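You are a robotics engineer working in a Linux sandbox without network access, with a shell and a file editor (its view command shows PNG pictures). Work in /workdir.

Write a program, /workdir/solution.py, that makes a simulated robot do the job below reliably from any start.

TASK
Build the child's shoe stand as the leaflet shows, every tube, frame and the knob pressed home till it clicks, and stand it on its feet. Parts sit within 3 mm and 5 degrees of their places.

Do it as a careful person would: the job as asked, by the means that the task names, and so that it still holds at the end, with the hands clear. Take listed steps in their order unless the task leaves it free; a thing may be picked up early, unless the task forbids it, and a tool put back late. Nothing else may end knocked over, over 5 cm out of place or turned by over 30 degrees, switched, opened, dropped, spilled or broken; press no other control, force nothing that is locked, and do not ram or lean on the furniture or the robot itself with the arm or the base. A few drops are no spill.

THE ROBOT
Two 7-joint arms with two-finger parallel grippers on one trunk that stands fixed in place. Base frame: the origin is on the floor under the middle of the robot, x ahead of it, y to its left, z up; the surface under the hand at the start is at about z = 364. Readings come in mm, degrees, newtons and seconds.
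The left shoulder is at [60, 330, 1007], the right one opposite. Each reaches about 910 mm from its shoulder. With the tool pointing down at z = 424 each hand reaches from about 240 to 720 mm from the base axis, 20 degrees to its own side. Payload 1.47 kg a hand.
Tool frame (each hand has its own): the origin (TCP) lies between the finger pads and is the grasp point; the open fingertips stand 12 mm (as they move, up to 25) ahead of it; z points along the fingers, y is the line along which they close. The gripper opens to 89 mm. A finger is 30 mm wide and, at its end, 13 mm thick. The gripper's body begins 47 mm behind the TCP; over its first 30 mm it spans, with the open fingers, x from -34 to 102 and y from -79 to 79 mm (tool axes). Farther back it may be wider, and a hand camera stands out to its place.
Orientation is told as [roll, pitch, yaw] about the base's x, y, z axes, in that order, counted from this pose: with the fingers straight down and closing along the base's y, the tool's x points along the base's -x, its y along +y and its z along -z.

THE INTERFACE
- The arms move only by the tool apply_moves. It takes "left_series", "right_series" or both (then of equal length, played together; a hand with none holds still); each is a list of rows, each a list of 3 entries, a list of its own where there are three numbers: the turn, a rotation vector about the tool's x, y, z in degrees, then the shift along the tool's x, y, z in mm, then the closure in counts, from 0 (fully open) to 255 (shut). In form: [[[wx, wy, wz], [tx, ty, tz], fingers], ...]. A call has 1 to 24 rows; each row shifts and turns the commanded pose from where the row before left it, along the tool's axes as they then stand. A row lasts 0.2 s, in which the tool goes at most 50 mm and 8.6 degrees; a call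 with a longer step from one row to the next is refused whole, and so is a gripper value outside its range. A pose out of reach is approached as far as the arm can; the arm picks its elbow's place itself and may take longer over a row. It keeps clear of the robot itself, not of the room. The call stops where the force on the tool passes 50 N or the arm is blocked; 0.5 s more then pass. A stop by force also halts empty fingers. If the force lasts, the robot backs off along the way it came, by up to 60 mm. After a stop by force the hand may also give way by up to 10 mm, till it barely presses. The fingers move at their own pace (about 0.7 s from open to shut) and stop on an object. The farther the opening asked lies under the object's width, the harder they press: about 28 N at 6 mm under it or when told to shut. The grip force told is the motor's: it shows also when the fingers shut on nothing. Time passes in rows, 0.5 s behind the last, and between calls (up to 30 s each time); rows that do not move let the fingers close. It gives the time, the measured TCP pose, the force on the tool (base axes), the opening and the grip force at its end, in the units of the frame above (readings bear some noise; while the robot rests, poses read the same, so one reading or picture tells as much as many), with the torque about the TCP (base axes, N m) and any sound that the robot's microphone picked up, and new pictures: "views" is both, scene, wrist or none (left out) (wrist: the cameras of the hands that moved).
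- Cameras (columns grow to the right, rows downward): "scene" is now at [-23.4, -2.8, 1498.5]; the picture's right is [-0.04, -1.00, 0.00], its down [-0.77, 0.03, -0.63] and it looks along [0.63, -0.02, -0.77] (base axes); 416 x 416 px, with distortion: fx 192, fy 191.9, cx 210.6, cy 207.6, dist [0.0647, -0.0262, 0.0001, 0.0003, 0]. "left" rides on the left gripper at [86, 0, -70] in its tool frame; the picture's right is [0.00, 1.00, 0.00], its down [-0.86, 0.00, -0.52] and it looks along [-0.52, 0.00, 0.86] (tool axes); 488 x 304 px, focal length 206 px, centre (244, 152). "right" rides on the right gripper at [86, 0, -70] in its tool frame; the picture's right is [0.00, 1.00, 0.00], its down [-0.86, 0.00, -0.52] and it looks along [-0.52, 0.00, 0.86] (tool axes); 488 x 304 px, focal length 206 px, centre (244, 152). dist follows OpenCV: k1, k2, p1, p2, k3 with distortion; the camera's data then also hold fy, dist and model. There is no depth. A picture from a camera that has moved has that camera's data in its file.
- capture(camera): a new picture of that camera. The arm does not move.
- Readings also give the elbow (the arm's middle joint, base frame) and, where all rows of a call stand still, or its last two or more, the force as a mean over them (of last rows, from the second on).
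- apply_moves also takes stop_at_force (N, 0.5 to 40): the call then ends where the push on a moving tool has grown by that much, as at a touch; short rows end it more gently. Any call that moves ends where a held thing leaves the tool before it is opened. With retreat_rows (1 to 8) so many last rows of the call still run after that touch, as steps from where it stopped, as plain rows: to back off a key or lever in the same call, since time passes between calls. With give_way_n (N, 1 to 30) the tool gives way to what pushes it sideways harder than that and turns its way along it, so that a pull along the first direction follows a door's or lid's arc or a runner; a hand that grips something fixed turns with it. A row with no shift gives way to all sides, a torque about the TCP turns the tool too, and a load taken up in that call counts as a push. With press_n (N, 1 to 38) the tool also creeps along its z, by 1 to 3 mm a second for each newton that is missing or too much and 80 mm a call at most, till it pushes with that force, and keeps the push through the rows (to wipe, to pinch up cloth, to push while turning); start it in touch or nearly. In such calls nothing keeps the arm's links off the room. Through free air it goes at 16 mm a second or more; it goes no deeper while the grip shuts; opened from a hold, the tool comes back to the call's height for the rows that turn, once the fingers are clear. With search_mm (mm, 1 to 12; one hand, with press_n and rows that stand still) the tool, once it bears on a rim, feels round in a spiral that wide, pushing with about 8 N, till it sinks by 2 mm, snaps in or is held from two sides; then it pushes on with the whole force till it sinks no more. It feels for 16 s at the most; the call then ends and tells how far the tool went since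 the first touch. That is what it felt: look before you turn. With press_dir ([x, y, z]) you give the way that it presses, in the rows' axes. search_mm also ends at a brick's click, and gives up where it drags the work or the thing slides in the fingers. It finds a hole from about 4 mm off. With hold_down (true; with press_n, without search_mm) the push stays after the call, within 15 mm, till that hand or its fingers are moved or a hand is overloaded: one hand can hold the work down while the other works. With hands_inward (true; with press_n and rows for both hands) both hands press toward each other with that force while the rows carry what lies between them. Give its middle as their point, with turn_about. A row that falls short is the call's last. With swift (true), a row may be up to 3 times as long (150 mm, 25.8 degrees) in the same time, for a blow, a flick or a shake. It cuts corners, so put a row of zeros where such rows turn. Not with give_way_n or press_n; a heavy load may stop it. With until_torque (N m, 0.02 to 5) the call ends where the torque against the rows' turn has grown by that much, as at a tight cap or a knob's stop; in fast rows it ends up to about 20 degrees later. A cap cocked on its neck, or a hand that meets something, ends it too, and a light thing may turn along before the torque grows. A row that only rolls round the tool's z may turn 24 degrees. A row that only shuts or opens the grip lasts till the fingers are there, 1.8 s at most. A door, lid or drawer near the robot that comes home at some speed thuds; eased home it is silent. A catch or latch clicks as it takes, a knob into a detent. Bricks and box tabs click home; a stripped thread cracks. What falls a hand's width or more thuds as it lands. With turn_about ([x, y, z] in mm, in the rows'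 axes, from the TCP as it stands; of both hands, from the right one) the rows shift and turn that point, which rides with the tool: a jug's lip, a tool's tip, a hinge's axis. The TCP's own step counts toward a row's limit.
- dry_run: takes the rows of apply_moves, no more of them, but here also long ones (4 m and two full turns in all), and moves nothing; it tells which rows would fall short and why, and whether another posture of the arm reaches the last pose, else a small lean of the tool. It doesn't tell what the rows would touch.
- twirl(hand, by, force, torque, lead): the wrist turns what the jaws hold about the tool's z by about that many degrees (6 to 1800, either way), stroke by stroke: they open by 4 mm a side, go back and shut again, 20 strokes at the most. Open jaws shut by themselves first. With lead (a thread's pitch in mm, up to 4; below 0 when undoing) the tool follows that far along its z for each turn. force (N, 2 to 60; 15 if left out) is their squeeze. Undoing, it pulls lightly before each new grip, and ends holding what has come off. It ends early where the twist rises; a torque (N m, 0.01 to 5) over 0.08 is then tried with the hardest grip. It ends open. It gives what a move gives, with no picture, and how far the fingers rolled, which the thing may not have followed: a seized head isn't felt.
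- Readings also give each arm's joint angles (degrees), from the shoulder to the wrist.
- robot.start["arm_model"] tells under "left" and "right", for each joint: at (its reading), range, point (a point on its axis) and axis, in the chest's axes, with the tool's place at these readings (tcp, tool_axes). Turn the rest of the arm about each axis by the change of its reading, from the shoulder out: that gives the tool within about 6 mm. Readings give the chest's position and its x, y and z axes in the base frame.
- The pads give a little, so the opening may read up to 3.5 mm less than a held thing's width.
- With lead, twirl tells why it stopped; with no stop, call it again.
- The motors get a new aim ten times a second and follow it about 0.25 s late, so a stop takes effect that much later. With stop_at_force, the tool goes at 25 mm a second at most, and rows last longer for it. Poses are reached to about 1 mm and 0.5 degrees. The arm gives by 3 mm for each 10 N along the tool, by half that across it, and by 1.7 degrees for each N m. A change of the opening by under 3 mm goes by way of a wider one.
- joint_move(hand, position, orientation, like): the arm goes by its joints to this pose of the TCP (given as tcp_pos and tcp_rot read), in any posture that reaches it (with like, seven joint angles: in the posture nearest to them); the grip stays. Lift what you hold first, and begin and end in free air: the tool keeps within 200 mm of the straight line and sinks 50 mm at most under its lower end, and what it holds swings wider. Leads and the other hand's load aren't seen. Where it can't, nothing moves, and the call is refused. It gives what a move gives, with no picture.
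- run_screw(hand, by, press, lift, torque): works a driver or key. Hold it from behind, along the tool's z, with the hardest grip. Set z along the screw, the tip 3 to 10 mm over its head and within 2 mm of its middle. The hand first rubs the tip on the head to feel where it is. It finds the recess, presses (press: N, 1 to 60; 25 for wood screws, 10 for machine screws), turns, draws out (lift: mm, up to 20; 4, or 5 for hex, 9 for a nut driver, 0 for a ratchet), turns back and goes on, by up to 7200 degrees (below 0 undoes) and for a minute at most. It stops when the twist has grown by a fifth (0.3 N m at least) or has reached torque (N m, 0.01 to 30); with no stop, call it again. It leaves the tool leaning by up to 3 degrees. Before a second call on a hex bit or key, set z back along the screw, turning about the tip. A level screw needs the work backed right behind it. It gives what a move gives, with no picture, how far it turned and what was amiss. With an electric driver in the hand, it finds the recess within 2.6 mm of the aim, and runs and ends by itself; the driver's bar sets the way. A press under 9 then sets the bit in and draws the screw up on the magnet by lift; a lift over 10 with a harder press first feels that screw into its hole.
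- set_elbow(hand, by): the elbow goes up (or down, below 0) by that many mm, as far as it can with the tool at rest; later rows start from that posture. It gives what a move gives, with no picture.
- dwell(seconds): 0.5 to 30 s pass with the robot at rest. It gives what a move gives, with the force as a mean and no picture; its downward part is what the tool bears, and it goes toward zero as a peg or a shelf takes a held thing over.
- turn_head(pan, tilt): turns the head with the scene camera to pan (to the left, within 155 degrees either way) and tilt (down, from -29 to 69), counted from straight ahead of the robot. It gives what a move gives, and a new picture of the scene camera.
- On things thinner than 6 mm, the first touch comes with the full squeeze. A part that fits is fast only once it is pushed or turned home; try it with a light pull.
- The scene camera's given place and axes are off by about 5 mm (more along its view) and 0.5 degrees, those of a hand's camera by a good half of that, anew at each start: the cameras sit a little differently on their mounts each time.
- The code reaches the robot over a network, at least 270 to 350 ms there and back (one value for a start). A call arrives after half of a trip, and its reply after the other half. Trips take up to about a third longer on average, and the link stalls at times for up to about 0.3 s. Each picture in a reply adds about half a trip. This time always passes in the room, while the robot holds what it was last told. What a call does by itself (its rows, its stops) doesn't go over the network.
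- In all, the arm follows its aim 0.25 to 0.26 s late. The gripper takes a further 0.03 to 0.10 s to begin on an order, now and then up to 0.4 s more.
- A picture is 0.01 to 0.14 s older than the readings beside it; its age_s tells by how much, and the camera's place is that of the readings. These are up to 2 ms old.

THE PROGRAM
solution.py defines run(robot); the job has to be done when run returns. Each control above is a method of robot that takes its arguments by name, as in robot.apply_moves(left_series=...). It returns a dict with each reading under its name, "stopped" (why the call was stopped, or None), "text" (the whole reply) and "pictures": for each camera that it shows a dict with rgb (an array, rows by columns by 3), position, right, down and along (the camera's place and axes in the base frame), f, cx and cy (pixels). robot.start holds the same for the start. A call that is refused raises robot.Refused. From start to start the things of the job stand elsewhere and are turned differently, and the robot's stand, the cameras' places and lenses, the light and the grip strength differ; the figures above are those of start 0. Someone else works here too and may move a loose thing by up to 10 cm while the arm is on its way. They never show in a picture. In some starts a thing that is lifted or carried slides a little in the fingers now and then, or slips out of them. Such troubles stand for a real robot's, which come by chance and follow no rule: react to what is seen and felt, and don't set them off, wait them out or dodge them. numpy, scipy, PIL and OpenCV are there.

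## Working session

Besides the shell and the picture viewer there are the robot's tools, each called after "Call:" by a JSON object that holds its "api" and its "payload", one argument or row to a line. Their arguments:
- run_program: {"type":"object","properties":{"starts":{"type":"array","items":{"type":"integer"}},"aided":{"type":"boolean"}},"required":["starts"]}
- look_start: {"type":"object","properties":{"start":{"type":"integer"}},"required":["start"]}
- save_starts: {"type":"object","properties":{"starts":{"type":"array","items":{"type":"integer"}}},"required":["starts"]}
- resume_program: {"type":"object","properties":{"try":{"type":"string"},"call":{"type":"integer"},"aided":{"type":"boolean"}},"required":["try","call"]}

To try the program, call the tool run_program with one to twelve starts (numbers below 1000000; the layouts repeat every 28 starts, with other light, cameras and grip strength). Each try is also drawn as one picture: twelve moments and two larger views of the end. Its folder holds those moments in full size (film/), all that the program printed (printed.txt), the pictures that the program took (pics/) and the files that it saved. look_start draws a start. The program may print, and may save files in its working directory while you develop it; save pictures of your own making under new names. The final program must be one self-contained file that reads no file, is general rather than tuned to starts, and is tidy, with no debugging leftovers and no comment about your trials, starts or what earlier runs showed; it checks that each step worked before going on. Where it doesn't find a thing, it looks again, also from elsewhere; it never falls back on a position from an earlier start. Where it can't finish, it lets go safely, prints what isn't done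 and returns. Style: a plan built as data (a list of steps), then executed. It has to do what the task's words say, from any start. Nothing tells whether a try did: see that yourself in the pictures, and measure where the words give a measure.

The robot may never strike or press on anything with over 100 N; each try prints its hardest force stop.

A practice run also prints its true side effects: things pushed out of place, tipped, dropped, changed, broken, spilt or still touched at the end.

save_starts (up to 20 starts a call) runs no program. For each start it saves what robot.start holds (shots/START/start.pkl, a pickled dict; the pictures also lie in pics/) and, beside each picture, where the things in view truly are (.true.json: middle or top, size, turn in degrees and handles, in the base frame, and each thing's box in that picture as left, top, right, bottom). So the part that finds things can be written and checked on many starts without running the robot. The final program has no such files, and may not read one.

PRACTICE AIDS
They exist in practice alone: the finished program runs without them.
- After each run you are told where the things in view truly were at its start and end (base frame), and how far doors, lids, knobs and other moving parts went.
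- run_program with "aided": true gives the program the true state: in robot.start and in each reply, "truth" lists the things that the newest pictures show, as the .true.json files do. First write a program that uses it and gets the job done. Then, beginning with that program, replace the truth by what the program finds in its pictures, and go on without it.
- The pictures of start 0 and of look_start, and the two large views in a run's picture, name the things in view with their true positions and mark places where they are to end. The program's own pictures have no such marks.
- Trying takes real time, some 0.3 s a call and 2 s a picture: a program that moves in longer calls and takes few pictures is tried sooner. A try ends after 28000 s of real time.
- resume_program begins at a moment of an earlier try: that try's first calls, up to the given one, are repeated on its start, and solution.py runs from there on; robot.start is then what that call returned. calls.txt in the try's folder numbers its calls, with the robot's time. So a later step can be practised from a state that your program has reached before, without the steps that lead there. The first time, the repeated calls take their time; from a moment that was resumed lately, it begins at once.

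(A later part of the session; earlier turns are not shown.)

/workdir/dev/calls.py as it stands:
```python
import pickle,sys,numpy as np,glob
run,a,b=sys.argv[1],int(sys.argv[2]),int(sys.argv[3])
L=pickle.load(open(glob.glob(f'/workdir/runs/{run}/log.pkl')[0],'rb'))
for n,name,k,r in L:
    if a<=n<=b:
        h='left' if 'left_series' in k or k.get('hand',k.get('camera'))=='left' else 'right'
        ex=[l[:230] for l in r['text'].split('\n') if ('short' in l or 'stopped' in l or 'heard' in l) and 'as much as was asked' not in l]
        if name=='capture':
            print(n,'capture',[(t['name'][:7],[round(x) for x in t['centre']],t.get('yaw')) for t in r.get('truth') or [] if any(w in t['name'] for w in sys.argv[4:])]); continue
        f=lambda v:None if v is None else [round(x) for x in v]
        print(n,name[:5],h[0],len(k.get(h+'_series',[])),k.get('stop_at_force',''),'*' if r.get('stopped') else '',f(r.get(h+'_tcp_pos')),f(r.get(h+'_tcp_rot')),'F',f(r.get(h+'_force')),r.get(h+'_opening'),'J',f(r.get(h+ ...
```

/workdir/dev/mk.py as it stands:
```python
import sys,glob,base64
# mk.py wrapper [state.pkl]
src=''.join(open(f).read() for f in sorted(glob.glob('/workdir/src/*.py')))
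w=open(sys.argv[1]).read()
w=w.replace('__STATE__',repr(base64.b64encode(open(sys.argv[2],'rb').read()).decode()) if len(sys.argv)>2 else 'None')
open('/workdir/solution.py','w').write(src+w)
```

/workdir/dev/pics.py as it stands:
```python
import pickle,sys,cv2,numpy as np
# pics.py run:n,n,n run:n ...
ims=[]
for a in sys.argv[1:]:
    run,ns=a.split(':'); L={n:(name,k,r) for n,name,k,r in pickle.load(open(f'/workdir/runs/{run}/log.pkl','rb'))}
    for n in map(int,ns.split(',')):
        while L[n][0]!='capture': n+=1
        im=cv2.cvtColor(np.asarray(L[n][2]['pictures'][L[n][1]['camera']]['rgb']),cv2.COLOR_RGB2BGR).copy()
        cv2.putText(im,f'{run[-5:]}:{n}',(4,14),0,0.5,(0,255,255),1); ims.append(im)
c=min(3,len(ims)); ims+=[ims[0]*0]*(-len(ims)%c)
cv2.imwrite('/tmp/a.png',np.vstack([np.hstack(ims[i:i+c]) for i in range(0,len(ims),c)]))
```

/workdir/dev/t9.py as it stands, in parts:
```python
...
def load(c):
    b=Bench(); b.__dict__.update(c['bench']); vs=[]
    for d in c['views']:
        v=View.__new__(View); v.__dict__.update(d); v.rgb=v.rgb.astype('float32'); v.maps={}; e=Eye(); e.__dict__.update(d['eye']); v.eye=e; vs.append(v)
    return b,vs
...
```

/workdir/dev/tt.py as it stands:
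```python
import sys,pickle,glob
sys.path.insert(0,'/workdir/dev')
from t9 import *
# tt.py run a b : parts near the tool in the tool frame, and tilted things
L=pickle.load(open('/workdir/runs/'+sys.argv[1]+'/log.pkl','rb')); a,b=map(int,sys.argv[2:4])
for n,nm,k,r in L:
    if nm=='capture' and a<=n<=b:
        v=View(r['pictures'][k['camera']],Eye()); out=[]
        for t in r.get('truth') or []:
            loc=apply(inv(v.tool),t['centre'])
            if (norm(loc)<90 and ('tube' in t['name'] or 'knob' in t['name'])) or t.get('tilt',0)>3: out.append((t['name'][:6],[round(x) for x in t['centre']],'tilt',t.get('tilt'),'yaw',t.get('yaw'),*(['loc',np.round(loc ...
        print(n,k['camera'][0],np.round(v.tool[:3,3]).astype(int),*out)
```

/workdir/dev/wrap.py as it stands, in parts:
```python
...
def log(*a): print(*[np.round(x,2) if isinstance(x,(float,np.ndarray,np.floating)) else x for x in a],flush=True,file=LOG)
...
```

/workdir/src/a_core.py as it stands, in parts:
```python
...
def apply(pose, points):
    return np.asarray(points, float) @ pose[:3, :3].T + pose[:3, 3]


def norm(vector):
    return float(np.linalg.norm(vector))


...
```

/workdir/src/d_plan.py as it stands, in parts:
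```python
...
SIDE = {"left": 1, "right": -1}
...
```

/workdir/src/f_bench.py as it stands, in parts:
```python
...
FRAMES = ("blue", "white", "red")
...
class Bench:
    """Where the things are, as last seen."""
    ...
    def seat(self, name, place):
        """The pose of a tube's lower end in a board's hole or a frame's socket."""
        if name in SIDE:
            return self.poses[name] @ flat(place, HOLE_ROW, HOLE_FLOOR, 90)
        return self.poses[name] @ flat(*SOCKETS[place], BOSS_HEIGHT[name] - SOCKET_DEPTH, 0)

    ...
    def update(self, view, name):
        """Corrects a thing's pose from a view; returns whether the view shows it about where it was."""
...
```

```bash
cd /workdir; cat runs/025_start2813/log.txt | cut -c1-170 | grep -n "" | sed -n 45,110p; echo; python dev/tt.py 025_start2813 60 160
```

```text
45:  press 10 [  1.22   1.77 -13.39] [ 0.4 -0.5  0.4] 12.9 0
46:   see blue 234 0.79 [0.03 0.31 0.  ]
47:  press 10 [  0.25   1.33 -14.06] [ 0.3 -0.3 -0.6] 12.9 0
48:   see blue 302 0.78 [-0.17 -0.45 -0.04]
49:  press 10 [ -0.12   0.28 -14.55] [ 0.  -0.2  0.2] 12.9 0
50:   see blue 239 0.84 [0.26 0.37 0.01]
51:  press 10 [  0.25  -1.13 -15.7 ] [ 0.4  0.1 -1.1] 12.9 0
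52:TROUBLE 155 a shelf tube did not click home
53:  recover shelf 12.9 [ 640.43   50.26  900.64 -179.7   -33.9   -25.  ]
54:   see blue 295 0.84 [-1.18  1.11 -0.04]
55:  press 10 [ -0.33   0.86 -13.27] [ 0.2 -0.1 -0.4] 12.9 0
56:   see blue 290 0.85 [-0.14 -0.37  0.08]
57:  press 10 [ -1.25  -0.09 -14.49] [ 0.5 -0.4  0.3] 12.9 0
58:   see blue 296 0.84 [ 0.09  0.35 -0.09]
59:  press 10 [  0.74  -0.83 -14.66] [-0.1  0.1 -0.2] 12.9 0
60:   see blue 265 0.83 [ 0.09 -0.13  0.04]
61:  press 10 [ -0.81  -1.66 -14.76] [0.1 0.  0.1] 12.9 0
62:   see blue 308 0.82 [-0.27  0.02 -0.02]
63:  press 10 [  1.08   1.76 -14.41] [0.3 0.7 0.4] 12.9 0
64:   see blue 250 0.85 [ 0.16 -0.05 -0.02]
65:  press 10 [  1.11   1.36 -13.33] [-0.5 -0.2 -0.9] 12.9 0
66:   see blue 330 0.85 [-0.22 -0.    0.01]
67:  press 10 [  0.52   0.74 -15.64] [0.6 0.3 0. ] 12.9 0
68:   see blue 232 0.82 [ 0.2  -0.14  0.02]
69:  press 10 [ -0.7    0.54 -13.34] [-1.  -0.5 -0.2] 12.9 0
70:TROUBLE 211 a shelf tube did not click home
71:  recover shelf 12.9 [639.89  55.39 902.8  180.   -33.8  -25.  ]
72:   see blue 282 0.85 [-0.02 -0.03 -0.06]
73:  press 10 [ -0.52  -0.19 -13.65] [-0.5 -0.6  0.2] 12.9 0
74:   see blue 280 0.85 [-0.    0.1   0.05]
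75:  press 10 [ -0.36   1.08 -14.75] [ 0.  -0.1 -0.5] 12.9 0
76:   see blue 299 0.83 [-0.23  0.03 -0.02]
77:  press 10 [ -0.14  -0.55 -12.69] [ 0.4 -1.   0.1] 12.9 0
78:   see blue 261 0.83 [ 0.1  -0.13  0.06]
79:  press 10 [  1.01  -0.39 -15.09] [ 0.2  0.  -0.8] 12.9 0
80:   see blue 320 0.86 [ 0.07  0.2  -0.09]
81:  press 10 [  0.25   1.09 -13.15] [ 0.3  0.2 -0.5] 12.9 0
82:   see blue 245 0.83 [0.19 0.06 0.15]
83:  press 10 [  0.69  -1.55 -13.9 ] [-0.2 -1.1 -0.2] 12.9 0
84:   see blue 315 0.82 [-0.07 -0.03 -0.09]
85:  press 10 [ -0.23   0.06 -15.24] [0.7 0.1 0. ] 12.9 0
86:   see blue 234 0.82 [-0.03 -0.07 -0.02]
87:  press 10 [ -1.38  -0.58 -13.76] [0.  0.1 0.7] 12.9 0
88:TROUBLE 267 a shelf tube did not click home
89:  recover shelf 12.9 [ 640.83   51.94  900.48 -179.8   -34.    -25.5 ]
90:   see blue 287 0.86 [-0.24  0.15  0.08]
91:  press 10 [ -0.23  -0.71 -15.17] [ 0.5  0.4 -0.9] 12.9 0
92:   see blue 280 0.81 [ 0.19 -0.25  0.  ]
93:  press 10 [ -1.78  -0.48 -13.1 ] [ 0.8  0.  -0.5] 12.9 0
94:   see blue 303 0.83 [ 0.08  0.07 -0.07]
95:  press 10 [  0.22  -1.06 -13.92] [0.2 0.5 0. ] 12.9 0
96:   see blue 263 0.83 [0.01 0.13 0.06]
97:  press 10 [  1.31  -0.7  -15.61] [-0.4 -0.2 -0.4] 12.9 0
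98:   see blue 304 0.82 [-0.17 -0.03  0.04]
99:  press 10 [ -0.36   1.58 -13.25] [-0.1 -0.1 -0.1] 12.9 0
100:   see blue 248 0.83 [-0.26 -0.14 -0.11]
101:  press 10 [  0.97  -1.55 -14.  ] [ 0.3 -0.4 -0.5] 12.9 0
102:   see blue 300 0.78 [ 0.26 -0.06 -0.03]
103:  press 10 [  0.49  -0.48 -13.89] [-0.4 -0.3 -0.4] 12.9 0
104:   see blue 244 0.87 [ 0.22 -0.05  0.08]
105:  press 10 [ -0.98  -0.04 -13.78] [-1.3 -0.2 -0.9] 12.9 0
106:TROUBLE 324 a shelf tube did not click home
107:  recover shelf 12.9 [ 640.59   54.52  900.86 -179.7   -34.3   -25.2 ]
108:   see blue 284 0.85 [-0.21  0.16  0.04]
109:  press 10 [  0.26   0.17 -12.97] [ 0.2  0.3 -0.4] 12.9 0
110:   see blue 284 0.85 [-0.22  0.05  0.02]

64 l [644 251 921]
73 l [777  50 923] ('shelf ', [777, 50, 866], 'tilt', 0, 'yaw', -172.0, 'loc', [-25, 0, 52])
82 l [649 298 921]
88 l [661 -43 919] ('shelf ', [660, -44, 863], 'tilt', 0, 'yaw', 178.0, 'loc', [-24, 1, 51])
96 l [653 347 920]
103 l [659  51 922] ('shelf ', [660, 49, 866], 'tilt', 0, 'yaw', -175.0, 'loc', [-22, 1, 52])
110 l [659  51 923] ('shelf ', [654, 53, 879], 'tilt', 10, 'yaw', -178.0, 'loc', [-23, 1, 37])
116 l [645  53 922] ('shelf ', [638, 56, 879], 'tilt', 13, 'yaw', -178.0, 'loc', [-24, 0, 37])
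123 l [648  51 922] ('shelf ', [645, 52, 878], 'tilt', 7, 'yaw', -178.0, 'loc', [-23, 1, 37])
131 l [648  54 919] ('shelf ', [638, 58, 885], 'tilt', 29, 'yaw', -176.0, 'loc', [-22, 1, 29])
137 l [641  55 922] ('shelf ', [638, 56, 886], 'tilt', 17, 'yaw', -178.0, 'loc', [-22, 0, 30])
144 l [641  55 922] ('shelf ', [630, 60, 888], 'tilt', 32, 'yaw', -175.0, 'loc', [-21, 0, 29])
151 l [639  55 922] ('shelf ', [638, 56, 886], 'tilt', 14, 'yaw', -178.0, 'loc', [-21, 0, 29])
156 l [641  51 900] ('shelf ', [640, 51, 864], 'tilt', 14, 'yaw', -178.0, 'loc', [-21, 0, 30])
160 l [642  59 919] ('shelf ', [636, 62, 883], 'tilt', 22, 'yaw', -177.0, 'loc', [-21, 0, 29])
```

```bash
cd /workdir; cat runs/025_start2813/log.txt | cut -c1-200 | grep -n "" | sed -n 26,46p; python dev/calls.py 025_start2813 96 124 blue | cut -c1-260; python dev/pics.py 025_start2813:103,110,116,131,144,156
```

```text
26:  took shelf 13.0 [-0.57 -0.76 -0.04  0.09 -0.1  -0.2 ]
27:   see blue 277 0.91 [-0.98 -0.49 -0.39]
28:   # 91 ['heard: snap']
29:  press 10 [-0.81 -1.99  1.19] [0.1 0.5 1.7] 13.0 1
30:   see left 110 1.0 [-0.03 -0.37 -0.11]
31:  took shelf 12.9 [-2.15 -0.56 -1.6   0.16  0.   -0.12]
32:   see blue 270 0.81 [ 0.83  1.71 -0.57]
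33:  press 10 [ 1.29  1.92 11.56] [-0.6 -0.4  0.2] 12.9 0
34:   # 106 STOP stopped in row 3 (left hand): it sank and bears again, or is held from two sides; the commanded pose is now the measured one
35:  search [ 2.29 -6.68 -1.74] [0.3 0.1 1.5] 0  it sank and bears again, or is
36:  press 20 [  4.89  -8.88 -13.64] [ 1.5 -0.2 12.1] 12.9 0
37:   see blue 281 0.8 [11.22 -3.72  2.09]
38:  press 10 [  1.2   -0.75 -14.42] [-0.4 -0.9  0.3] 12.9 0
39:   see blue 295 0.84 [-1.68  1.12 -0.22]
40:  press 10 [ -0.75  -0.18 -15.09] [-0.8 -0.8 -0.2] 12.9 0
41:   see blue 255 0.81 [ 0.07 -0.21 -0.07]
42:  press 10 [ 0.99 -0.18 -0.78] [ 0.2  0.4 -0.5] 12.9 0
43:  press 20 [ -0.51  -1.28 -24.58] [ 0.5 -0.5 -0.1] 12.9 0
44:   see blue 320 0.81 [ 6.88 -2.73  0.49]
45:  press 10 [  1.22   1.77 -13.39] [ 0.4 -0.5  0.4] 12.9 0
46:   see blue 234 0.79 [0.03 0.31 0.  ]
96 capture [('blue si', [695, 0, 750], 179.0)]
97 apply l 1   [650, 344, 922] [0, 25, -125] F [0, -1, 0] 44.8 J [-19, 20, 27, 106, -41, 51, 86]
98 apply l 10 4  [649, 343, 873] [0, 25, -125] F [0, -1, 0] 44.8 J [-18, 24, 25, 109, -46, 46, 91]
99 apply l 1   [649, 343, 873] [0, 25, -125] F [1, -1, 0] 12.9 J [-18, 24, 25, 109, -46, 46, 91]
100 apply l 4   [649, 342, 923] [0, 25, -125] F [0, 0, 0] 12.9 J [-18, 19, 26, 106, -40, 51, 86]
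101 dry_r l 3   None None F None None J None
102 apply l 13   [658, 50, 924] [0, 25, 155] F [-1, -1, 0] 12.9 J [-16, 33, 49, 100, -41, 36, 26]
103 capture [('blue si', [695, 0, 750], 179.0)]
104 apply l 2   [657, 51, 898] [0, 25, 155] F [0, 1, 0] 12.9 J [-14, 34, 46, 102, -44, 33, 28]
105 apply l 13 10 * [659, 52, 888] [-1, 25, 155] F [-1, 0, 0] 12.9 J [-14, 35, 44, 102, -45, 32, 29]
106 apply l 3  * [660, 44, 874] [-1, 25, 154] F [0, 0, 2] 12.9 J [-10, 36, 41, 101, -45, 31, 30] stopped in row 3 (left hand): it sank and bears again, or is held from two sides; the commanded pose is now the measured one
107 apply l 8 20  [663, 42, 862] [-1, 26, 154] F [2, 0, 12] 12.9 J [-8, 38, 39, 101, -47, 28, 32]
108 apply l 4   [662, 41, 902] [-1, 26, 154] F [0, 0, 1] 12.9 J [-10, 34, 42, 100, -42, 33, 28]
109 apply l 3   [658, 52, 924] [0, 25, 155] F [0, 0, 0] 12.9 J [-14, 31, 45, 101, -38, 35, 24]
110 capture [('blue si', [683, 4, 750], -179.0)]
111 apply l 2   [644, 53, 898] [0, 25, 155] F [-1, 1, 0] 12.9 J [-14, 31, 44, 105, -40, 31, 27]
112 apply l 1   [645, 54, 898] [0, 25, 155] F [0, 0, 0] 12.9 J [-14, 31, 44, 105, -40, 31, 27]
113 apply l 12 10  [646, 53, 861] [0, 25, 155] F [0, -1, 0] 12.9 J [-12, 35, 40, 106, -46, 27, 31]
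114 apply l 3   [645, 54, 904] [0, 25, 155] F [0, 0, -1] 12.9 J [-15, 31, 45, 105, -40, 32, 27]
115 apply l 3   [644, 53, 923] [0, 22, 154] F [0, 0, 0] 12.9 J [-15, 31, 47, 102, -36, 38, 23]
116 capture [('blue si', [685, 3, 750], -179.0)]
117 apply l 2   [647, 53, 898] [0, 22, 155] F [0, 0, 0] 12.9 J [-13, 33, 44, 102, -38, 36, 25]
118 apply l 1   [647, 52, 897] [0, 22, 155] F [1, -1, -1] 12.9 J [-13, 33, 44, 102, -38, 36, 25]
119 apply l 1   [646, 53, 897] [0, 22, 155] F [0, 0, 0] 12.9 J [-13, 33, 44, 102, -38, 36, 25]
120 apply l 12 10  [646, 52, 861] [0, 22, 155] F [-1, -1, 0] 12.9 J [-12, 36, 42, 103, -43, 33, 28]
121 apply l 3   [645, 53, 902] [0, 22, 155] F [0, 0, 0] 12.9 J [-14, 33, 46, 102, -38, 37, 24]
122 apply l 3   [646, 51, 923] [0, 28, 155] F [0, 1, 1] 12.9 J [-16, 28, 46, 107, -40, 28, 28]
123 capture [('blue si', [685, 3, 750], -179.0)]
124 apply l 2   [646, 54, 897] [0, 28, 155] F [0, 1, 0] 12.9 J [-14, 30, 42, 108, -43, 26, 30]
```

View /tmp/a.png

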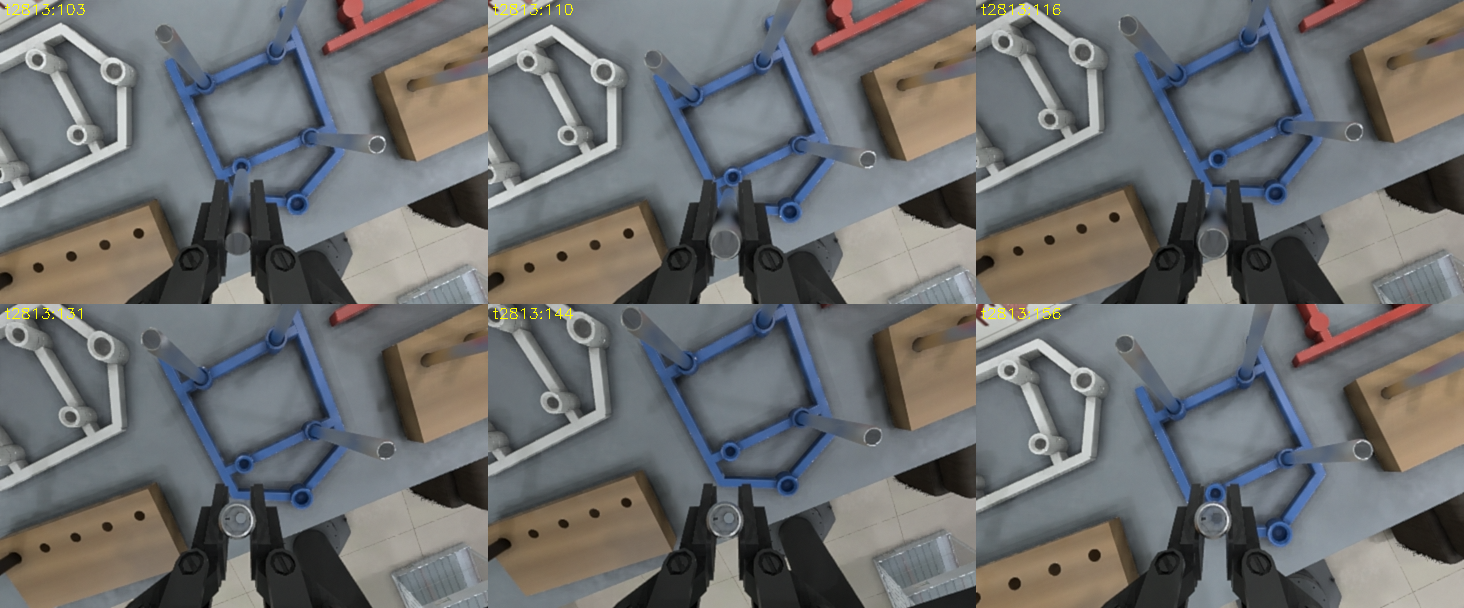

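```bash
cd /workdir; python dev/pics.py 025_start2811:72,78,95,100,104,108; python dev/tt.py 025_start2811 70 112; python dev/calls.py 025_start2811 72 80 blue | cut -c1-220; echo; python dev/calls.py 025_start2806 112 122 blue | cut -c1-220; python dev/tt.py 025_start2806 110 135
```

```text
70 l [666 236 922]
78 l [764  68 921] ('shelf ', [785, 107, 747], 'tilt', 90, 'yaw', -118.0)
85 l [664 234 917] ('shelf ', [785, 107, 747], 'tilt', 90, 'yaw', -118.0)
94 l [781  45 926] ('shelf ', [785, 107, 747], 'tilt', 90, 'yaw', -118.0)
104 l [678 161 928] ('shelf ', [785, 107, 747], 'tilt', 90, 'yaw', -118.0)
107 l [604 298 919] ('shelf ', [785, 107, 747], 'tilt', 90, 'yaw', -118.0)
111 l [579  74 924] ('shelf ', [785, 107, 747], 'tilt', 90, 'yaw', -118.0)
72 apply l 1   [665, 238, 923] [0, 25, -118] F [0, 0, 0] 44.3 J [-2, 28, 23, 93, -39, 63, 98]
73 apply l 11 4  [665, 238, 872] [0, 25, -118] F [0, 0, 0] 44.3 J [-1, 31, 21, 95, -42, 58, 102]
74 apply l 1   [665, 238, 873] [0, 25, -118] F [-1, 0, 0] 12.6 J [-1, 31, 21, 95, -42, 58, 102]
75 apply l 4   [666, 239, 921] [0, 25, -118] F [0, 0, 0] 12.6 J [-1, 28, 22, 93, -39, 62, 98]
76 dry_r l 3   None None F None None J None
77 apply l 14  * [764, 68, 920] [0, 24, 170] F [0, -1, -1] 0.2 J [-1, 49, 37, 70, -42, 49, 32] stopped in row 13 (left hand): the held thing left the tool; the commanded pose is now the measured one
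78 capture [('blue si', [700, -6, 750], 180.0)]
79 apply l 1   [764, 69, 922] [0, 25, 170] F [1, 0, 0] 43.8 J [-1, 48, 36, 70, -42, 49, 32]
80 apply l 3   [762, 68, 981] [0, 25, 170] F [0, 0, 0] 43.8 J [0, 46, 38, 64, -39, 56, 29]

112 dry_r l 3   None None F None None J None
113 apply l 10   [670, 371, 920] [0, 25, 178] F [1, 0, -1] 44.8 J [-43, 20, 40, 115, -20, 26, 7]
114 capture [('blue si', [696, 4, 750], 180.0)]
115 apply l 10 4  [670, 370, 874] [0, 25, 178] F [1, 0, 0] 44.8 J [-38, 24, 35, 116, -26, 20, 11]
116 apply l 1   [670, 370, 874] [0, 25, 178] F [-1, 0, 1] 18.0 J [-38, 24, 35, 116, -26, 20, 11]
117 apply l 4   [668, 370, 924] [0, 25, 178] F [0, 0, 0] 18.0 J [-43, 19, 40, 115, -19, 26, 6]
118 dry_r l 3   None None F None None J None
119 apply l 12   [585, 6, 923] [0, 25, 148] F [0, 0, -1] 0.0 J [-12, 23, 47, 112, -32, 30, 22] heard: thud, thud
120 capture [('blue si', [696, 4, 750], 180.0)]
121 apply l 1   [585, 6, 923] [0, 25, 148] F [0, 0, 0] 43.7 J [-12, 23, 47, 112, -32, 30, 22]
122 apply l 3   [586, 6, 983] [0, 25, 148] F [0, 0, 1] 43.7 J [-16, 18, 52, 108, -24, 37, 16]
114 l [670 370 918]
120 l [584   5 922] ('handra', [267, 143, 9], 'tilt', 90, 'yaw', -110.0)
127 l [669 369 922] ('handra', [269, 149, 9], 'tilt', 90, 'yaw', -108.0)
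135 l [585   4 926] ('handra', [269, 149, 9], 'tilt', 90, 'yaw', -108.0)
```

View /tmp/a.png

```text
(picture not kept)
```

```bash
cd /workdir; for r in runs/02[0-5]_*; do grep -B1 -A1 "^  search" $r/log.txt | grep -v "^--" | grep -v "#" | cut -c1-75 | paste -sd'|' | sed "s#^#$(basename $r) #" | cut -c1-330; done | awk 'NF>1' | head -50; grep -c "^  press" runs/024*/log.txt | head -3
```

```text
020_start50020   search [ 3.04  6.29 21.44] [-0.7  0.2 -0.1] 0 he arm was blocked (hand on|   see blue 0 0 [0. 0. 0.]|  search [ 4.01  2.55 24.94] [-0.1  1.   0.2] 0 he arm was blocked (hand on|   see blue 0 0 [0. 0. 0.]
020_start50021   search [-11.91  -0.8   31.1 ] [-0.6  0.1 -0.4] 0 arm was blocked (forearm|   see blue 13 1.0 [-15.95 -35.75 -20.08]|  search [-14.16  -3.    22.62] [0.3 0.4 0. ] 0 arm was blocked (forearm on|   see blue 18 0.82 [-28.11 -36.28 -23.93]|  search [-10.59  -0.54  26.66] [ 0.1 -0.2  0.1] 0 arm was blocked (forearm|  
020_start50022   search [ 0.36  2.95 -1.75] [ 0.2 -1.   0.4] 1 ank and bears again, or is |== 6 press a handrail tube into the blue frame call 280 t 558.0 927
020_start50029   search [ 7.19  2.67 13.48] [1.1 0.1 0.5] 0 he arm was blocked (hand on so|   see blue 0 0 [0. 0. 0.]|  search [ 5.19  0.34 18.15] [ 0.6  0.4 -0.7] 0 he arm was blocked (hand on|   see blue 0 0 [0. 0. 0.]|  search [ 6.17 -1.75 26.35] [-0.3  0.8 -0.3] 0 he arm was blocked (hand on|   see blue 0 0 [ -5.88 -11.11  -
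021_start50021   search [ 0.96  1.95 -1.07] [-1.3 -0.7  0.6] 1 ank and bears again, or is |end 276 740
022_start50020   search [ 2.99  1.85 20.34] [0.6 0.3 0.3] 1 ank and bears again, or is hel|end 198 571
022_start50026   search [ 3.65 -1.57  0.94] [0.9 0.3 0.5] 0 ank and bears again, or is hel|  press 20 [ 5.25 -2.77  0.74] [-0.7  1.   2.7] 12.6 0
022_start50037   search [-1.74 -3.05  1.14] [ 0.4 -0.7  2.3] 0 ank and bears again, or is |  press 20 [-1.74 -3.25  0.94] [-0.8  1.1  2.7] 26.8 0|  search [-1.88 -1.01  0.05] [-0.5 -1.5  0.6] 0 ank and bears again, or is |  press 20 [-1.98 -0.71  0.15] [ 0.9 -1.1  2.4] 26.7 0|  search [-0.47 -0.65 -0.26] [ 0.3 -0.7  0.1] 0 ank a
023_start700044   search [ 1.62  6.11 -0.61] [-0.6  0.5  1.6] 1 ank and bears again, or is |== 5 press the other upper shelf tube into the blue frame call 97 t 210.1 3
023_start700049   press 10 [0.47 0.36 7.74] [0.1 0.2 1.5] 13.0 0|  search [-4.73  3.86  6.14] [ 0.4 -1.4  8.6] 0 s: [[1.0, 0.0, 0.0002], [0.|  press 20 [ -7.93   3.66 -33.46] [ 0.9 -0.1  0.9] 13.0 0
023_start700050   search [ -1.76   0.92 -17.8 ] [-0.5  0.2  0.4] 0 ank and bears again, or |   see white 166 0.62 [0.15 0.07 0.05]
024_start2817   press 10 [-0.48  0.12  8.22] [ 0.5 -0.1 -1.4] 27.1 0|  search [ 5.32  2.12 -0.58] [-3.   2.5  8.1] 0 |   see red 366 0.75 [-2.58  9.45 -5.1 ]
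024_start2819   search [ 4.12 -2.97  0.07] [-0.1 -0.1  0.2] 1  it sank and bears again, o|== 7 press the white frame on call 128 t 250.8 258
025_start2801   search [ 0.23  0.13 20.83] [-0.7  0.3 -0.6] 1 : it sank and bears again, |   see right 168 0.95 [ 0.82 -0.64  0.11]
025_start2813   search [ 2.29 -6.68 -1.74] [0.3 0.1 1.5] 0  it sank and bears again, or i|  press 20 [  4.89  -8.88 -13.64] [ 1.5 -0.2 12.1] 12.9 0
025_start2815   search [ 2.37  0.94 19.91] [ 0.8 -0.3  1.9] 1 : it sank and bears again, |   see right 135 1.0 [ 0.12 -0.12  0.14]
runs/024_start2802/log.txt:13
runs/024_start2803/log.txt:13
runs/024_start2808/log.txt:13
```

```bash
cd /workdir; cat dev/t9.py dev/mkdrop.py; python - <<'E'
import pickle,glob
o=pickle.load(open('/workdir/runs/025_start2800/out.pkl','rb')) if glob.glob('/workdir/runs/025_start2800/out.pkl') else pickle.load(open(sorted(glob.glob('/workdir/runs/025*/out.pkl'))[0],'rb'))
print(o[0].keys()); print(o[0]['truth'][:20]); print(o[0]['args'])
E
```

```text
import sys,pickle,glob,time
exec(''.join(l for f in sorted(glob.glob('/workdir/src/*.py')) for l in open(f) if not l.rstrip().endswith('# DEV')))
np.set_printoptions(suppress=True,linewidth=200)
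def load(c):
    b=Bench(); b.__dict__.update(c['bench']); vs=[]
    for d in c['views']:
        v=View.__new__(View); v.__dict__.update(d); v.rgb=v.rgb.astype('float32'); v.maps={}; e=Eye(); e.__dict__.update(d['eye']); v.eye=e; vs.append(v)
    return b,vs
def cases(pat='*'):
    for f in sorted(glob.glob(f'/workdir/cases/{pat}.pkl')):
        for c in pickle.load(open(f,'rb')): yield f[-9:-4]+':'+str(c['n']),c
if __name__=='__main__':
    ims=[]
    for tag,c in cases(sys.argv[1]):
        b,vs=load(c); F=[]; real=Bench.fit
        if c['name'] in FRAMES: continue
        def fit(self,*a,**k): f=real(self,*a,**k); F.append(f); return f
        Bench.fit=fit; t0=time.time(); r=b.spot_slanted(vs,c['name'],c['around']); Bench.fit=real
        T=c['truth'][0]['centre'] if c['truth'] else [0,0,0]
        ok=[f for f in F if f.count and abs(lean_of(f.pose)-90)<35 and room([f.pose], tube_balls(c['name']), [*b.boxes([c['name']]), b.table()]) > -6]
        d=lambda f:norm(b.middle(c['name'],f.pose)-T)
        tr=max([f for f in ok if d(f)<12],key=lambda f:f.count*f.share,default=None); fa=max([f for f in ok if d(f)>60],key=lambda f:f.count*f.share,default=None)
        g=lambda f:'--' if f is None else '%d %.2f %s'%(f.count,f.share,np.round(b.middle(c['name'],f.pose)).astype(int))
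        print(tag,'dist %.0f'%norm((np.array(T)-c['around'])[:2]),'found' if r else 'NONE ','true',g(tr),'| false',g(fa),'%.0fs'%(time.time()-t0))
        if tr and tr.share<0.8:
            row=[]
            for t in tr.traces:
                p=t.view.project(b.middle(c['name'],tr.pose)[None])[0].astype(int); im=cv2.resize(t.view.rgb.astype('uint8'),None,fx=2,fy=2,interpolation=cv2.INTER_CUBIC)
                for q,e in zip(t.pixels,t.errors(tr.pose)): cv2.circle(im,tuple(np.round(q*2+0.5).astype(int)),0,(0,255,0) if abs(e)<1 else (255,0,0),-1)
                im=np.pad(im,((300,300),(300,300),(0,0))); x,y=p*2+300; row.append(im[y-120:y+120,x-120:x+120])
            ims.append(np.hstack(row+[row[0]*0]*(3-len(row))))
    ims+=[ims[0]*0]*(len(ims)%2); cv2.imwrite('/tmp/a.png',np.vstack([np.hstack(ims[i:i+2]) for i in range(0,len(ims),2)])[...,::-1])
import subprocess,sys
subprocess.run(['python','/workdir/dev/mk.py','/workdir/dev/wrap.py'])
inj=open('/workdir/dev/inj_body.py').read().split('run0=run')[0]
open('/workdir/solution.py','a').write(open('/workdir/dev/drop2.py').read().replace('__INJ__',repr(inj)).replace('__SEED__',sys.argv[1]).replace('__POL__',sys.argv[2]))
dict_keys(['name', 'policy', 'n0', 'n1', 'truth', 'bench', 'args'])
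[{'name': 'blue side frame', 'centre': [696.0, -1.0, 750.0], 'size': [250.0, 168.0, 20.0], 'yaw': 178.0, 'tilt': 0, 'foot_top_z': [740.0, 760.0]}, {'name': 'shelf tube', 'centre': [774.0, -51.0, 818.0], 'size': [13.0, 13.0, 140.0], 'yaw': -179.0, 'tilt': 0, 'foot_top_z': [748.0, 888.0]}, {'name': 'shelf tube', 'centre': [777.0, 45.0, 818.0], 'size': [13.0, 13.0, 140.0], 'yaw': -173.0, 'tilt': 0, 'foot_top_z': [748.0, 888.0]}, {'name': 'shelf tube', 'centre': [659.0, -48.0, 818.0], 'size': [13.0, 13.0, 140.0], 'yaw': 177.0, 'tilt': 0, 'foot_top_z': [748.0, 888.0]}, {'name': 'shelf tube', 'centre': [662.0, 48.0, 818.0], 'size': [13.0, 13.0, 140.0], 'yaw': -175.0, 'tilt': 0, 'foot_top_z': [748.0, 888.0]}, {'name': 'handrail tube', 'centre': [585.0, 2.0, 818.0], 'size': [18.0, 18.0, 140.0], 'yaw': -123.0, 'tilt': 0, 'foot_top_z': [748.0, 888.0]}, {'name': 'white middle frame', 'centre': [696.0, -1.0, 891.0], 'size': [250.0, 168.0, 30.0], 'yaw': 179.0, 'tilt': 0, 'foot_top_z': [876.0, 906.0]}, {'name': 'shelf tube', 'centre': [688.0, -169.0, 837.0], 'size': [13.0, 13.0, 140.0], 'yaw': -68.0, 'tilt': 0, 'foot_top_z': [767.0, 907.0]}, {'name': 'shelf tube', 'centre': [674.0, -223.0, 815.0], 'size': [13.0, 13.0, 140.0], 'yaw': -95.0, 'tilt': 0, 'foot_top_z': [745.0, 885.0]}, {'name': 'shelf tube', 'centre': [671.0, -270.0, 815.0], 'size': [13.0, 13.0, 140.0], 'yaw': -95.0, 'tilt': 0, 'foot_top_z': [745.0, 885.0]}, {'name': 'shelf tube', 'centre': [667.0, -317.0, 815.0], 'size': [13.0, 13.0, 140.0], 'yaw': -95.0, 'tilt': 0, 'foot_top_z': [745.0, 885.0]}, {'name': 'handrail tube', 'centre': [663.0, -364.0, 815.0], 'size': [18.0, 18.0, 140.0], 'yaw': -95.0, 'tilt': 0, 'foot_top_z': [745.0, 885.0]}, {'name': 'red side frame', 'centre': [844.0, -315.0, 755.0], 'size': [250.0, 168.0,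 29.0], 'yaw': -101.0, 'tilt': 0, 'foot_top_z': [740.0, 769.0]}, {'name': 'hanging knob', 'centre': [600.0, -360.0, 782.0], 'size': [28.0, 28.0, 30.0], 'yaw': -34.0, 'tilt': 0, 'foot_top_z': [767.0, 797.0]}, {'name': 'parts board', 'centre': [619.0, 268.0, 753.0], 'size': [240.0, 120.0, 27.0], 'yaw': -88.0, 'tilt': 0, 'foot_top_z': [740.0, 767.0]}, {'name': 'parts board', 'centre': [641.0, -268.0, 753.0], 'size': [240.0, 120.0, 27.0], 'yaw': -95.0, 'tilt': 0, 'foot_top_z': [740.0, 767.0]}, {'name': 'blue side frame', 'centre': [696.0, -1.0, 750.0], 'size': [250.0, 168.0, 20.0], 'yaw': 178.0, 'tilt': 0, 'foot_top_z': [740.0, 760.0]}, {'name': 'shelf tube', 'centre': [774.0, -51.0, 818.0], 'size': [13.0, 13.0, 140.0], 'yaw': -179.0, 'tilt': 0, 'foot_top_z': [748.0, 888.0]}, {'name': 'shelf tube', 'centre': [777.0, 45.0, 818.0], 'size': [13.0, 13.0, 140.0], 'yaw': -173.0, 'tilt': 0, 'foot_top_z': [748.0, 888.0]}, {'name': 'shelf tube', 'centre': [659.0, -48.0, 818.0], 'size': [13.0, 13.0, 140.0], 'yaw': 177.0, 'tilt': 0, 'foot_top_z': [748.0, 888.0]}]
('white', 1)
```

```bash
cd /workdir; cat dev/drop2.py; cat dev/inj_body.py; cat > dev/classify.py <<'E'
import sys; sys.path.insert(0,'/workdir/dev')
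from t9 import *
def uniq(T):
    out=[]
    for t in T:
        if not any(t['name']==u['name'] and norm(np.subtract(t['centre'],u['centre']))<3 for u in out): out.append(t)
    return out
def tube_pose(t):
    # axis from yaw/tilt is ambiguous: use foot_top and yaw
    a=np.radians(t['yaw']-90); tl=np.radians(t['tilt'])
    return t
for f in sorted(glob.glob(sys.argv[1]+'/out.pkl')):
    prev=[]
    for o in pickle.load(open(f,'rb')):
        b=Bench(); b.__dict__.update(o['bench']); T=[t for t in uniq(o['truth']) if o['name'] in t['name']]
        known=[apply(b.seat(n,p),[0,0,70]) for n in SIDE for p in b.stock[n]]+[apply(b.seat(c,s),[0,0,70]) for c in FRAMES for s in b.filled[c]]
        new=[t for t in T if all(norm(k-t['centre'])>6 for k in known) and all(norm(np.subtract(p['centre'],t['centre']))>8 for p in prev)]
        prev+=new
        print(f[-13:-8],o['name'][:5],o['policy'],o['n0'],o['args'],[([round(x) for x in t['centre']],t['tilt'],t['yaw']) for t in new])
E
python dev/classify.py 'runs/025*'
```

```text
import random
exec(__INJ__)
def run1(robot):
    rec=Rec(robot); job=Job(rec); seed=int(sum(abs(x) for x in robot.start['left_tcp_pos']+robot.start['right_tcp_pos'])*10); rng=random.Random(seed+__SEED__)
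    OUT=[]; b=job.bench
    try:
        for text,action,args in PLAN[:8]:
            if carry_out(job,action,args): return
        real_go=Arm.go; policy=[0]
        def go(arm,*t,**k):
            if policy[0] and arm.load and arm.load.name in TUBE_WIDTH and gap(arm.aim,t[-1])[0]>120:
                way=between([arm.aim,*t],30,6); n=len(way); new=[]
                for i,p in enumerate(way):
                    th=min(policy[0],7*(i+1),7*(n-1-i))
                    while th>0 and spare_reach(arm.name,rigid(turn([0,th,0])@p[:3,:3],p[:3,3]))<5: th-=2
                    new.append(rigid(turn([0,max(th,0),0])@p[:3,:3],p[:3,3]))
                return real_go(arm,*new,**k)
            return real_go(arm,*t,**k)
        Arm.go=go
        def trial(action,args,name,hi):
            n0=rec.n
            try: injecting(action,'d',rng,2,hi)(job,*args)
            except Trouble as e: log('TROUBLE',rec.n,e)
            at=[a.pose[:3,3] for a in job.arms.values() if a.load]
            for a in job.arms.values():
                if a.load: a.release(60)
                job.park(a)
            b.astray.clear(); job.overview(); T=list(rec.log[-1][3].get('truth') or rec.log[-2][3].get('truth') or [])
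            views=[]
            for h,y in (('right',-150),('left',150)):
                job.travel(job.arms[h],tool_looking([720,y,740],430,-SIDE[h]*25,42)); job.arms[h].look(); T+=rec.log[-1][3]['truth']
            job.park(job.arms['left'])
            OUT.append(dict(name=name,policy=policy[0],n0=n0,n1=rec.n,truth=T,bench=pickle.loads(pickle.dumps(b.__dict__)),args=args))
        for s in (1,0,3,2,4):
            policy[0]=rng.choice(__POL__); trial(Job.fit_tube,('white',s),tube_for(s),14)
        policy[0]=0
        red=b.poses['red']; b.poses['red']=shifted(b.poses['blue'],z=282); b.built.append('red')
        trial(Job.fit_knob,(),'knob',16)
    finally:
        pickle.dump(rec.log,open('log.pkl','wb')); pickle.dump(OUT,open('out.pkl','wb'))
run=run1

# fault injection for testing the recovery code
import random
def injecting(action,mode,rng,lo=1,hi=15):
    def step(job,*args):
        key=(action.__name__,args); S=job.__dict__.setdefault('inj',{})
        if key in S: return action(job,*args)
        S[key]=1
        if isinstance(mode,(int,float)):
            real_take=job.take
            def take(arm,*a):
                real_take(arm,*a); y=inv(arm.load.pose)[:3,1]
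                arm.load.pose=arm.load.pose@rigid(turn(y*mode)); log('LEAN',mode)
            job.take=take
            try: return action(job,*args)
            finally: job.take=real_take
        left=[rng.randint(lo,hi)]; real=job.link.call
        def call(name,**k):
            for arm in job.arms.values():
                rows=k.get(arm.name+'_series')
                if name=='apply_moves' and rows and arm.load and rows[0][2]==255 and left[0] is not None:
                    wide=closure_for(arm.load.width+16); at=None
                    for i,r in enumerate(rows):
                        if norm(r[1])>1: left[0]-=1
                        if left[0]<0 and at is None: at=i
                    if k.get('stop_at_force'):
                        k={arm.name+'_series':(rows:=[])}; at=0
                    if at is not None:
                        rows+=[[[0,0,0],[0,0,0],255] for _ in range(max(0,at+7-len(rows)))]
                        for r in rows[at:at+3]: r[2]=wide
                        del rows[24:]
                        log('DROP',arm.load.name,'call',job.link.robot.n+1,'row',at,'of',len(rows)); left[0]=None
                        r=real(name,**k); real('dwell',seconds=1); return r
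            return real(name,**k)
        job.link.call=call
        try: action(job,*args)
        finally: job.link.call=real
    return step
run0=run
def run(robot):
    global carry_out
    seed,modes,last=MODES[tuple(robot.start['left_tcp_pos']+robot.start['right_tcp_pos'])]
    rng=random.Random(seed); log('MODES',seed,modes)
    for i,m in modes.items(): PLAN[i]=(PLAN[i][0],injecting(PLAN[i][1],m,rng,1,15 if 'tube' in PLAN[i][0] else 22),PLAN[i][2])
    del PLAN[last+1:]
    real=carry_out
    def carry_out(job,action,arguments):
        t=real(job,action,arguments)
        if t and len(arguments)==2:
            log('GAVE UP',t); job.bench.astray.clear()
            for n in TUBE_WIDTH:
                if n in job.bench.poses: job.bench.poses.pop(n)
            return None
        return t
    run0(robot)
t2800 shelf 0 154 ('white', 1) [([688, -169, 837], 0, -68.0)]
t2800 shelf 0 184 ('white', 0) []
t2800 shelf 0 215 ('white', 3) [([630, -25, 755], 83, 175.0)]
t2800 shelf 0 243 ('white', 2) [([736, -328, 747], 90, -173.0)]
t2800 handr 0 269 ('white', 4) [([663, -364, 815], 0, -120.0)]
t2800 knob 0 294 () [([614, -333, 779], 79, -29.0)]
t2801 shelf 0 136 ('white', 1) [([642, -192, 815], 0, -85.0)]
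t2801 shelf 0 166 ('white', 0) [([654, -237, 815], 0, -87.0)]
t2801 shelf 21 188 ('white', 3) [([713, 187, 747], 90, 113.0)]
t2801 shelf 0 214 ('white', 2) []
t2801 handr 0 243 ('white', 4) [([690, -374, 815], 0, -77.0)]
t2801 knob 0 267 () [([615, -205, 779], 79, 82.0)]
t2804 shelf 21 147 ('white', 1) [([662, -245, 815], 0, -100.0)]
t2804 shelf 0 177 ('white', 0) [([776, -154, 756], 82, -56.0)]
t2804 shelf 21 203 ('white', 3) [([-164, 12, 7], 90, 171.0)]
t2804 shelf 0 229 ('white', 2) [([616, -206, 770], 70, -63.0)]
t2804 handr 0 254 ('white', 4) [([818, -395, 49], 90, 48.0)]
t2804 knob 0 280 () [([189, 38, 58], 79, 17.0)]
t2805 shelf 0 144 ('white', 1) []
t2805 shelf 0 180 ('white', 0) []
t2805 shelf 0 213 ('white', 3) [([752, -2, 818], 0, -174.0), ([640, -102, 818], 0, 176.0), ([637, -6, 818], 0, -177.0), ([752, -2, 964], 0, -126.0), ([637, -6, 964], 0, -133.0)]
t2805 shelf 0 241 ('white', 2) [([652, -207, 773], 90, 174.0)]
t2805 handr 0 268 ('white', 4) [([563, -56, 818], 0, -124.0), ([347, 113, 9], 90, -5.0)]
t2805 knob 0 292 () [([466, -523, 12], 79, 103.0)]
t2807 shelf 0 224 ('white', 1) [([774, 16, 760], 90, -63.0)]
t2807 shelf 0 253 ('white', 0) [([821, -132, 747], 90, -111.0)]
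t2807 shelf 21 281 ('white', 3) [([680, -214, 773], 90, -15.0)]
t2807 shelf 0 309 ('white', 2) []
t2807 handr 21 338 ('white', 4) [([660, -369, 815], 0, -90.0)]
t2807 knob 0 363 () [([630, -227, 779], 79, 21.0)]
t2812 shelf 21 151 ('white', 1) [([670, -177, 815], 0, -98.0)]
t2812 shelf 0 178 ('white', 0) []
t2812 shelf 0 210 ('white', 3) [([631, -31, 755], 97, -180.0)]
t2812 shelf 21 236 ('white', 2) [([658, -324, 815], 6, -30.0)]
t2812 handr 21 262 ('white', 4) [([659, -366, 815], 0, -93.0)]
t2812 knob 0 283 () [([604, -228, 782], 0, -118.0)]
t2815 shelf 0 145 ('white', 1) [([750, -150, 764], 90, 5.0)]
t2815 shelf 0 174 ('white', 0) [([760, -47, 818], 0, -178.0), ([761, 49, 818], 0, -172.0), ([645, -46, 818], 0, 177.0), ([646, 50, 818], 0, -176.0), ([760, -47, 964], 0, 176.0)]
t2815 shelf 0 204 ('white', 3) [([575, -82, 747], 90, -112.0)]
t2815 shelf 0 228 ('white', 2) [([667, -323, 815], 0, -108.0)]
t2815 handr 0 253 ('white', 4) [([571, 3, 818], 0, -123.0), ([665, -370, 815], 0, -95.0)]
t2815 knob 0 276 () [([179, 22, 58], 79, 129.0)]
t2816 shelf 21 148 ('white', 1) [([756, -56, 756], 82, 146.0)]
t2816 shelf 21 176 ('white', 0) [([836, -1, 746], 90, -47.0)]
t2816 shelf 0 202 ('white', 3) [([674, -283, 815], 0, -99.0)]
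t2816 shelf 0 226 ('white', 2) [([629, -155, 771], 81, 177.0)]
t2816 handr 0 253 ('white', 4) [([692, -290, 776], 90, 2.0)]
t2816 knob 0 279 () [([-185, -504, 12], 79, -76.0)]
t2818 shelf 21 155 ('white', 1) [([754, -129, 747], 90, -125.0)]
t2818 shelf 21 184 ('white', 0) [([657, -90, 759], 79, 163.0)]
t2818 shelf 0 210 ('white', 3) []
t2818 shelf 0 240 ('white', 2) [([610, -310, 799], 68, -95.0)]
t2818 handr 21 266 ('white', 4) [([599, -369, 776], 90, -90.0)]
t2818 knob 0 291 () [([593, -249, 779], 79, 26.0)]
```

```bash
cd /workdir; python - <<'E'
import glob,re,collections,os
C=collections.Counter(); n=0; steps=0
for d in sorted(glob.glob('runs/0*')):
    f=d+'/log.txt'
    if not os.path.exists(f): f=d+'/printed.txt'
    if not os.path.exists(f): continue
    t=open(f).read().split('\n')
    st=sum(l.startswith('  took') for l in t); steps+=st; n+=1
    drop=False; out=[]
    for l in t:
        if l.startswith('DROP'): drop=True
        if l.startswith('TROUBLE') and ('slipped' in l or 'not as it should' in l):
            if not drop: out.append(' '.join(l.split()[1:5])); C[' '.join(l.split()[3:5])]+=1
            drop=False
    if out: print(d[5:],st,out, '| LAST', [l for l in t if l.startswith('TROUBLE')][-1][8:60] if not any(l.startswith('end') for l in t) or 'Stopped' in open(d+'/printed.txt').read() else '')
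print(n,steps,C)
E
```

```text
011_start205 15 ['203 the red frame'] | LAST 203 the red frame is not as it should be in the fing
012_start287 12 ['98 a tube slipped'] | LAST 184 no tube is left within reach
019_start1008 11 ['94 a shelf tube'] | LAST 217 no tube is left within reach
019_start1012 11 ['172 a shelf tube'] | LAST 207 no tube is left within reach
020_start50028 12 ['248 a handrail tube'] | LAST 
020_start50030 9 ['43 the blue frame', '148 a shelf tube'] | LAST 
021_start50035 7 ['98 a shelf tube'] | LAST 
023_start700049 21 ['75 a shelf tube'] | LAST 710 the knob was not found
023_start700050 19 ['123 a handrail tube', '704 the red frame'] | LAST 725 the stand was not found on its feet or lying as 
023_start700052 17 ['141 the white frame'] | LAST 509 the hand did not get hold of the handrail
024_start2817 16 ['135 the white frame'] | LAST 
024_start2824 17 ['138 the white frame', '174 the white frame'] | LAST 
024_start2827 22 ['90 a shelf tube', '256 a shelf tube', '351 the red frame'] | LAST 
025_start2806 8 ['119 a handrail tube'] | LAST 242 a handrail tube was not found
025_start2807 16 ['139 the white frame', '163 the white frame', '188 the white frame'] | LAST 375 the knob slipped from the fingers
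025_start2811 5 ['77 a shelf tube'] | LAST 141 a shelf tube lies where no hand can take it
134 1547 Counter({'shelf tube': 8, 'white frame': 7, 'red frame': 3, 'handrail tube': 3, 'tube slipped': 1, 'blue frame': 1})
```

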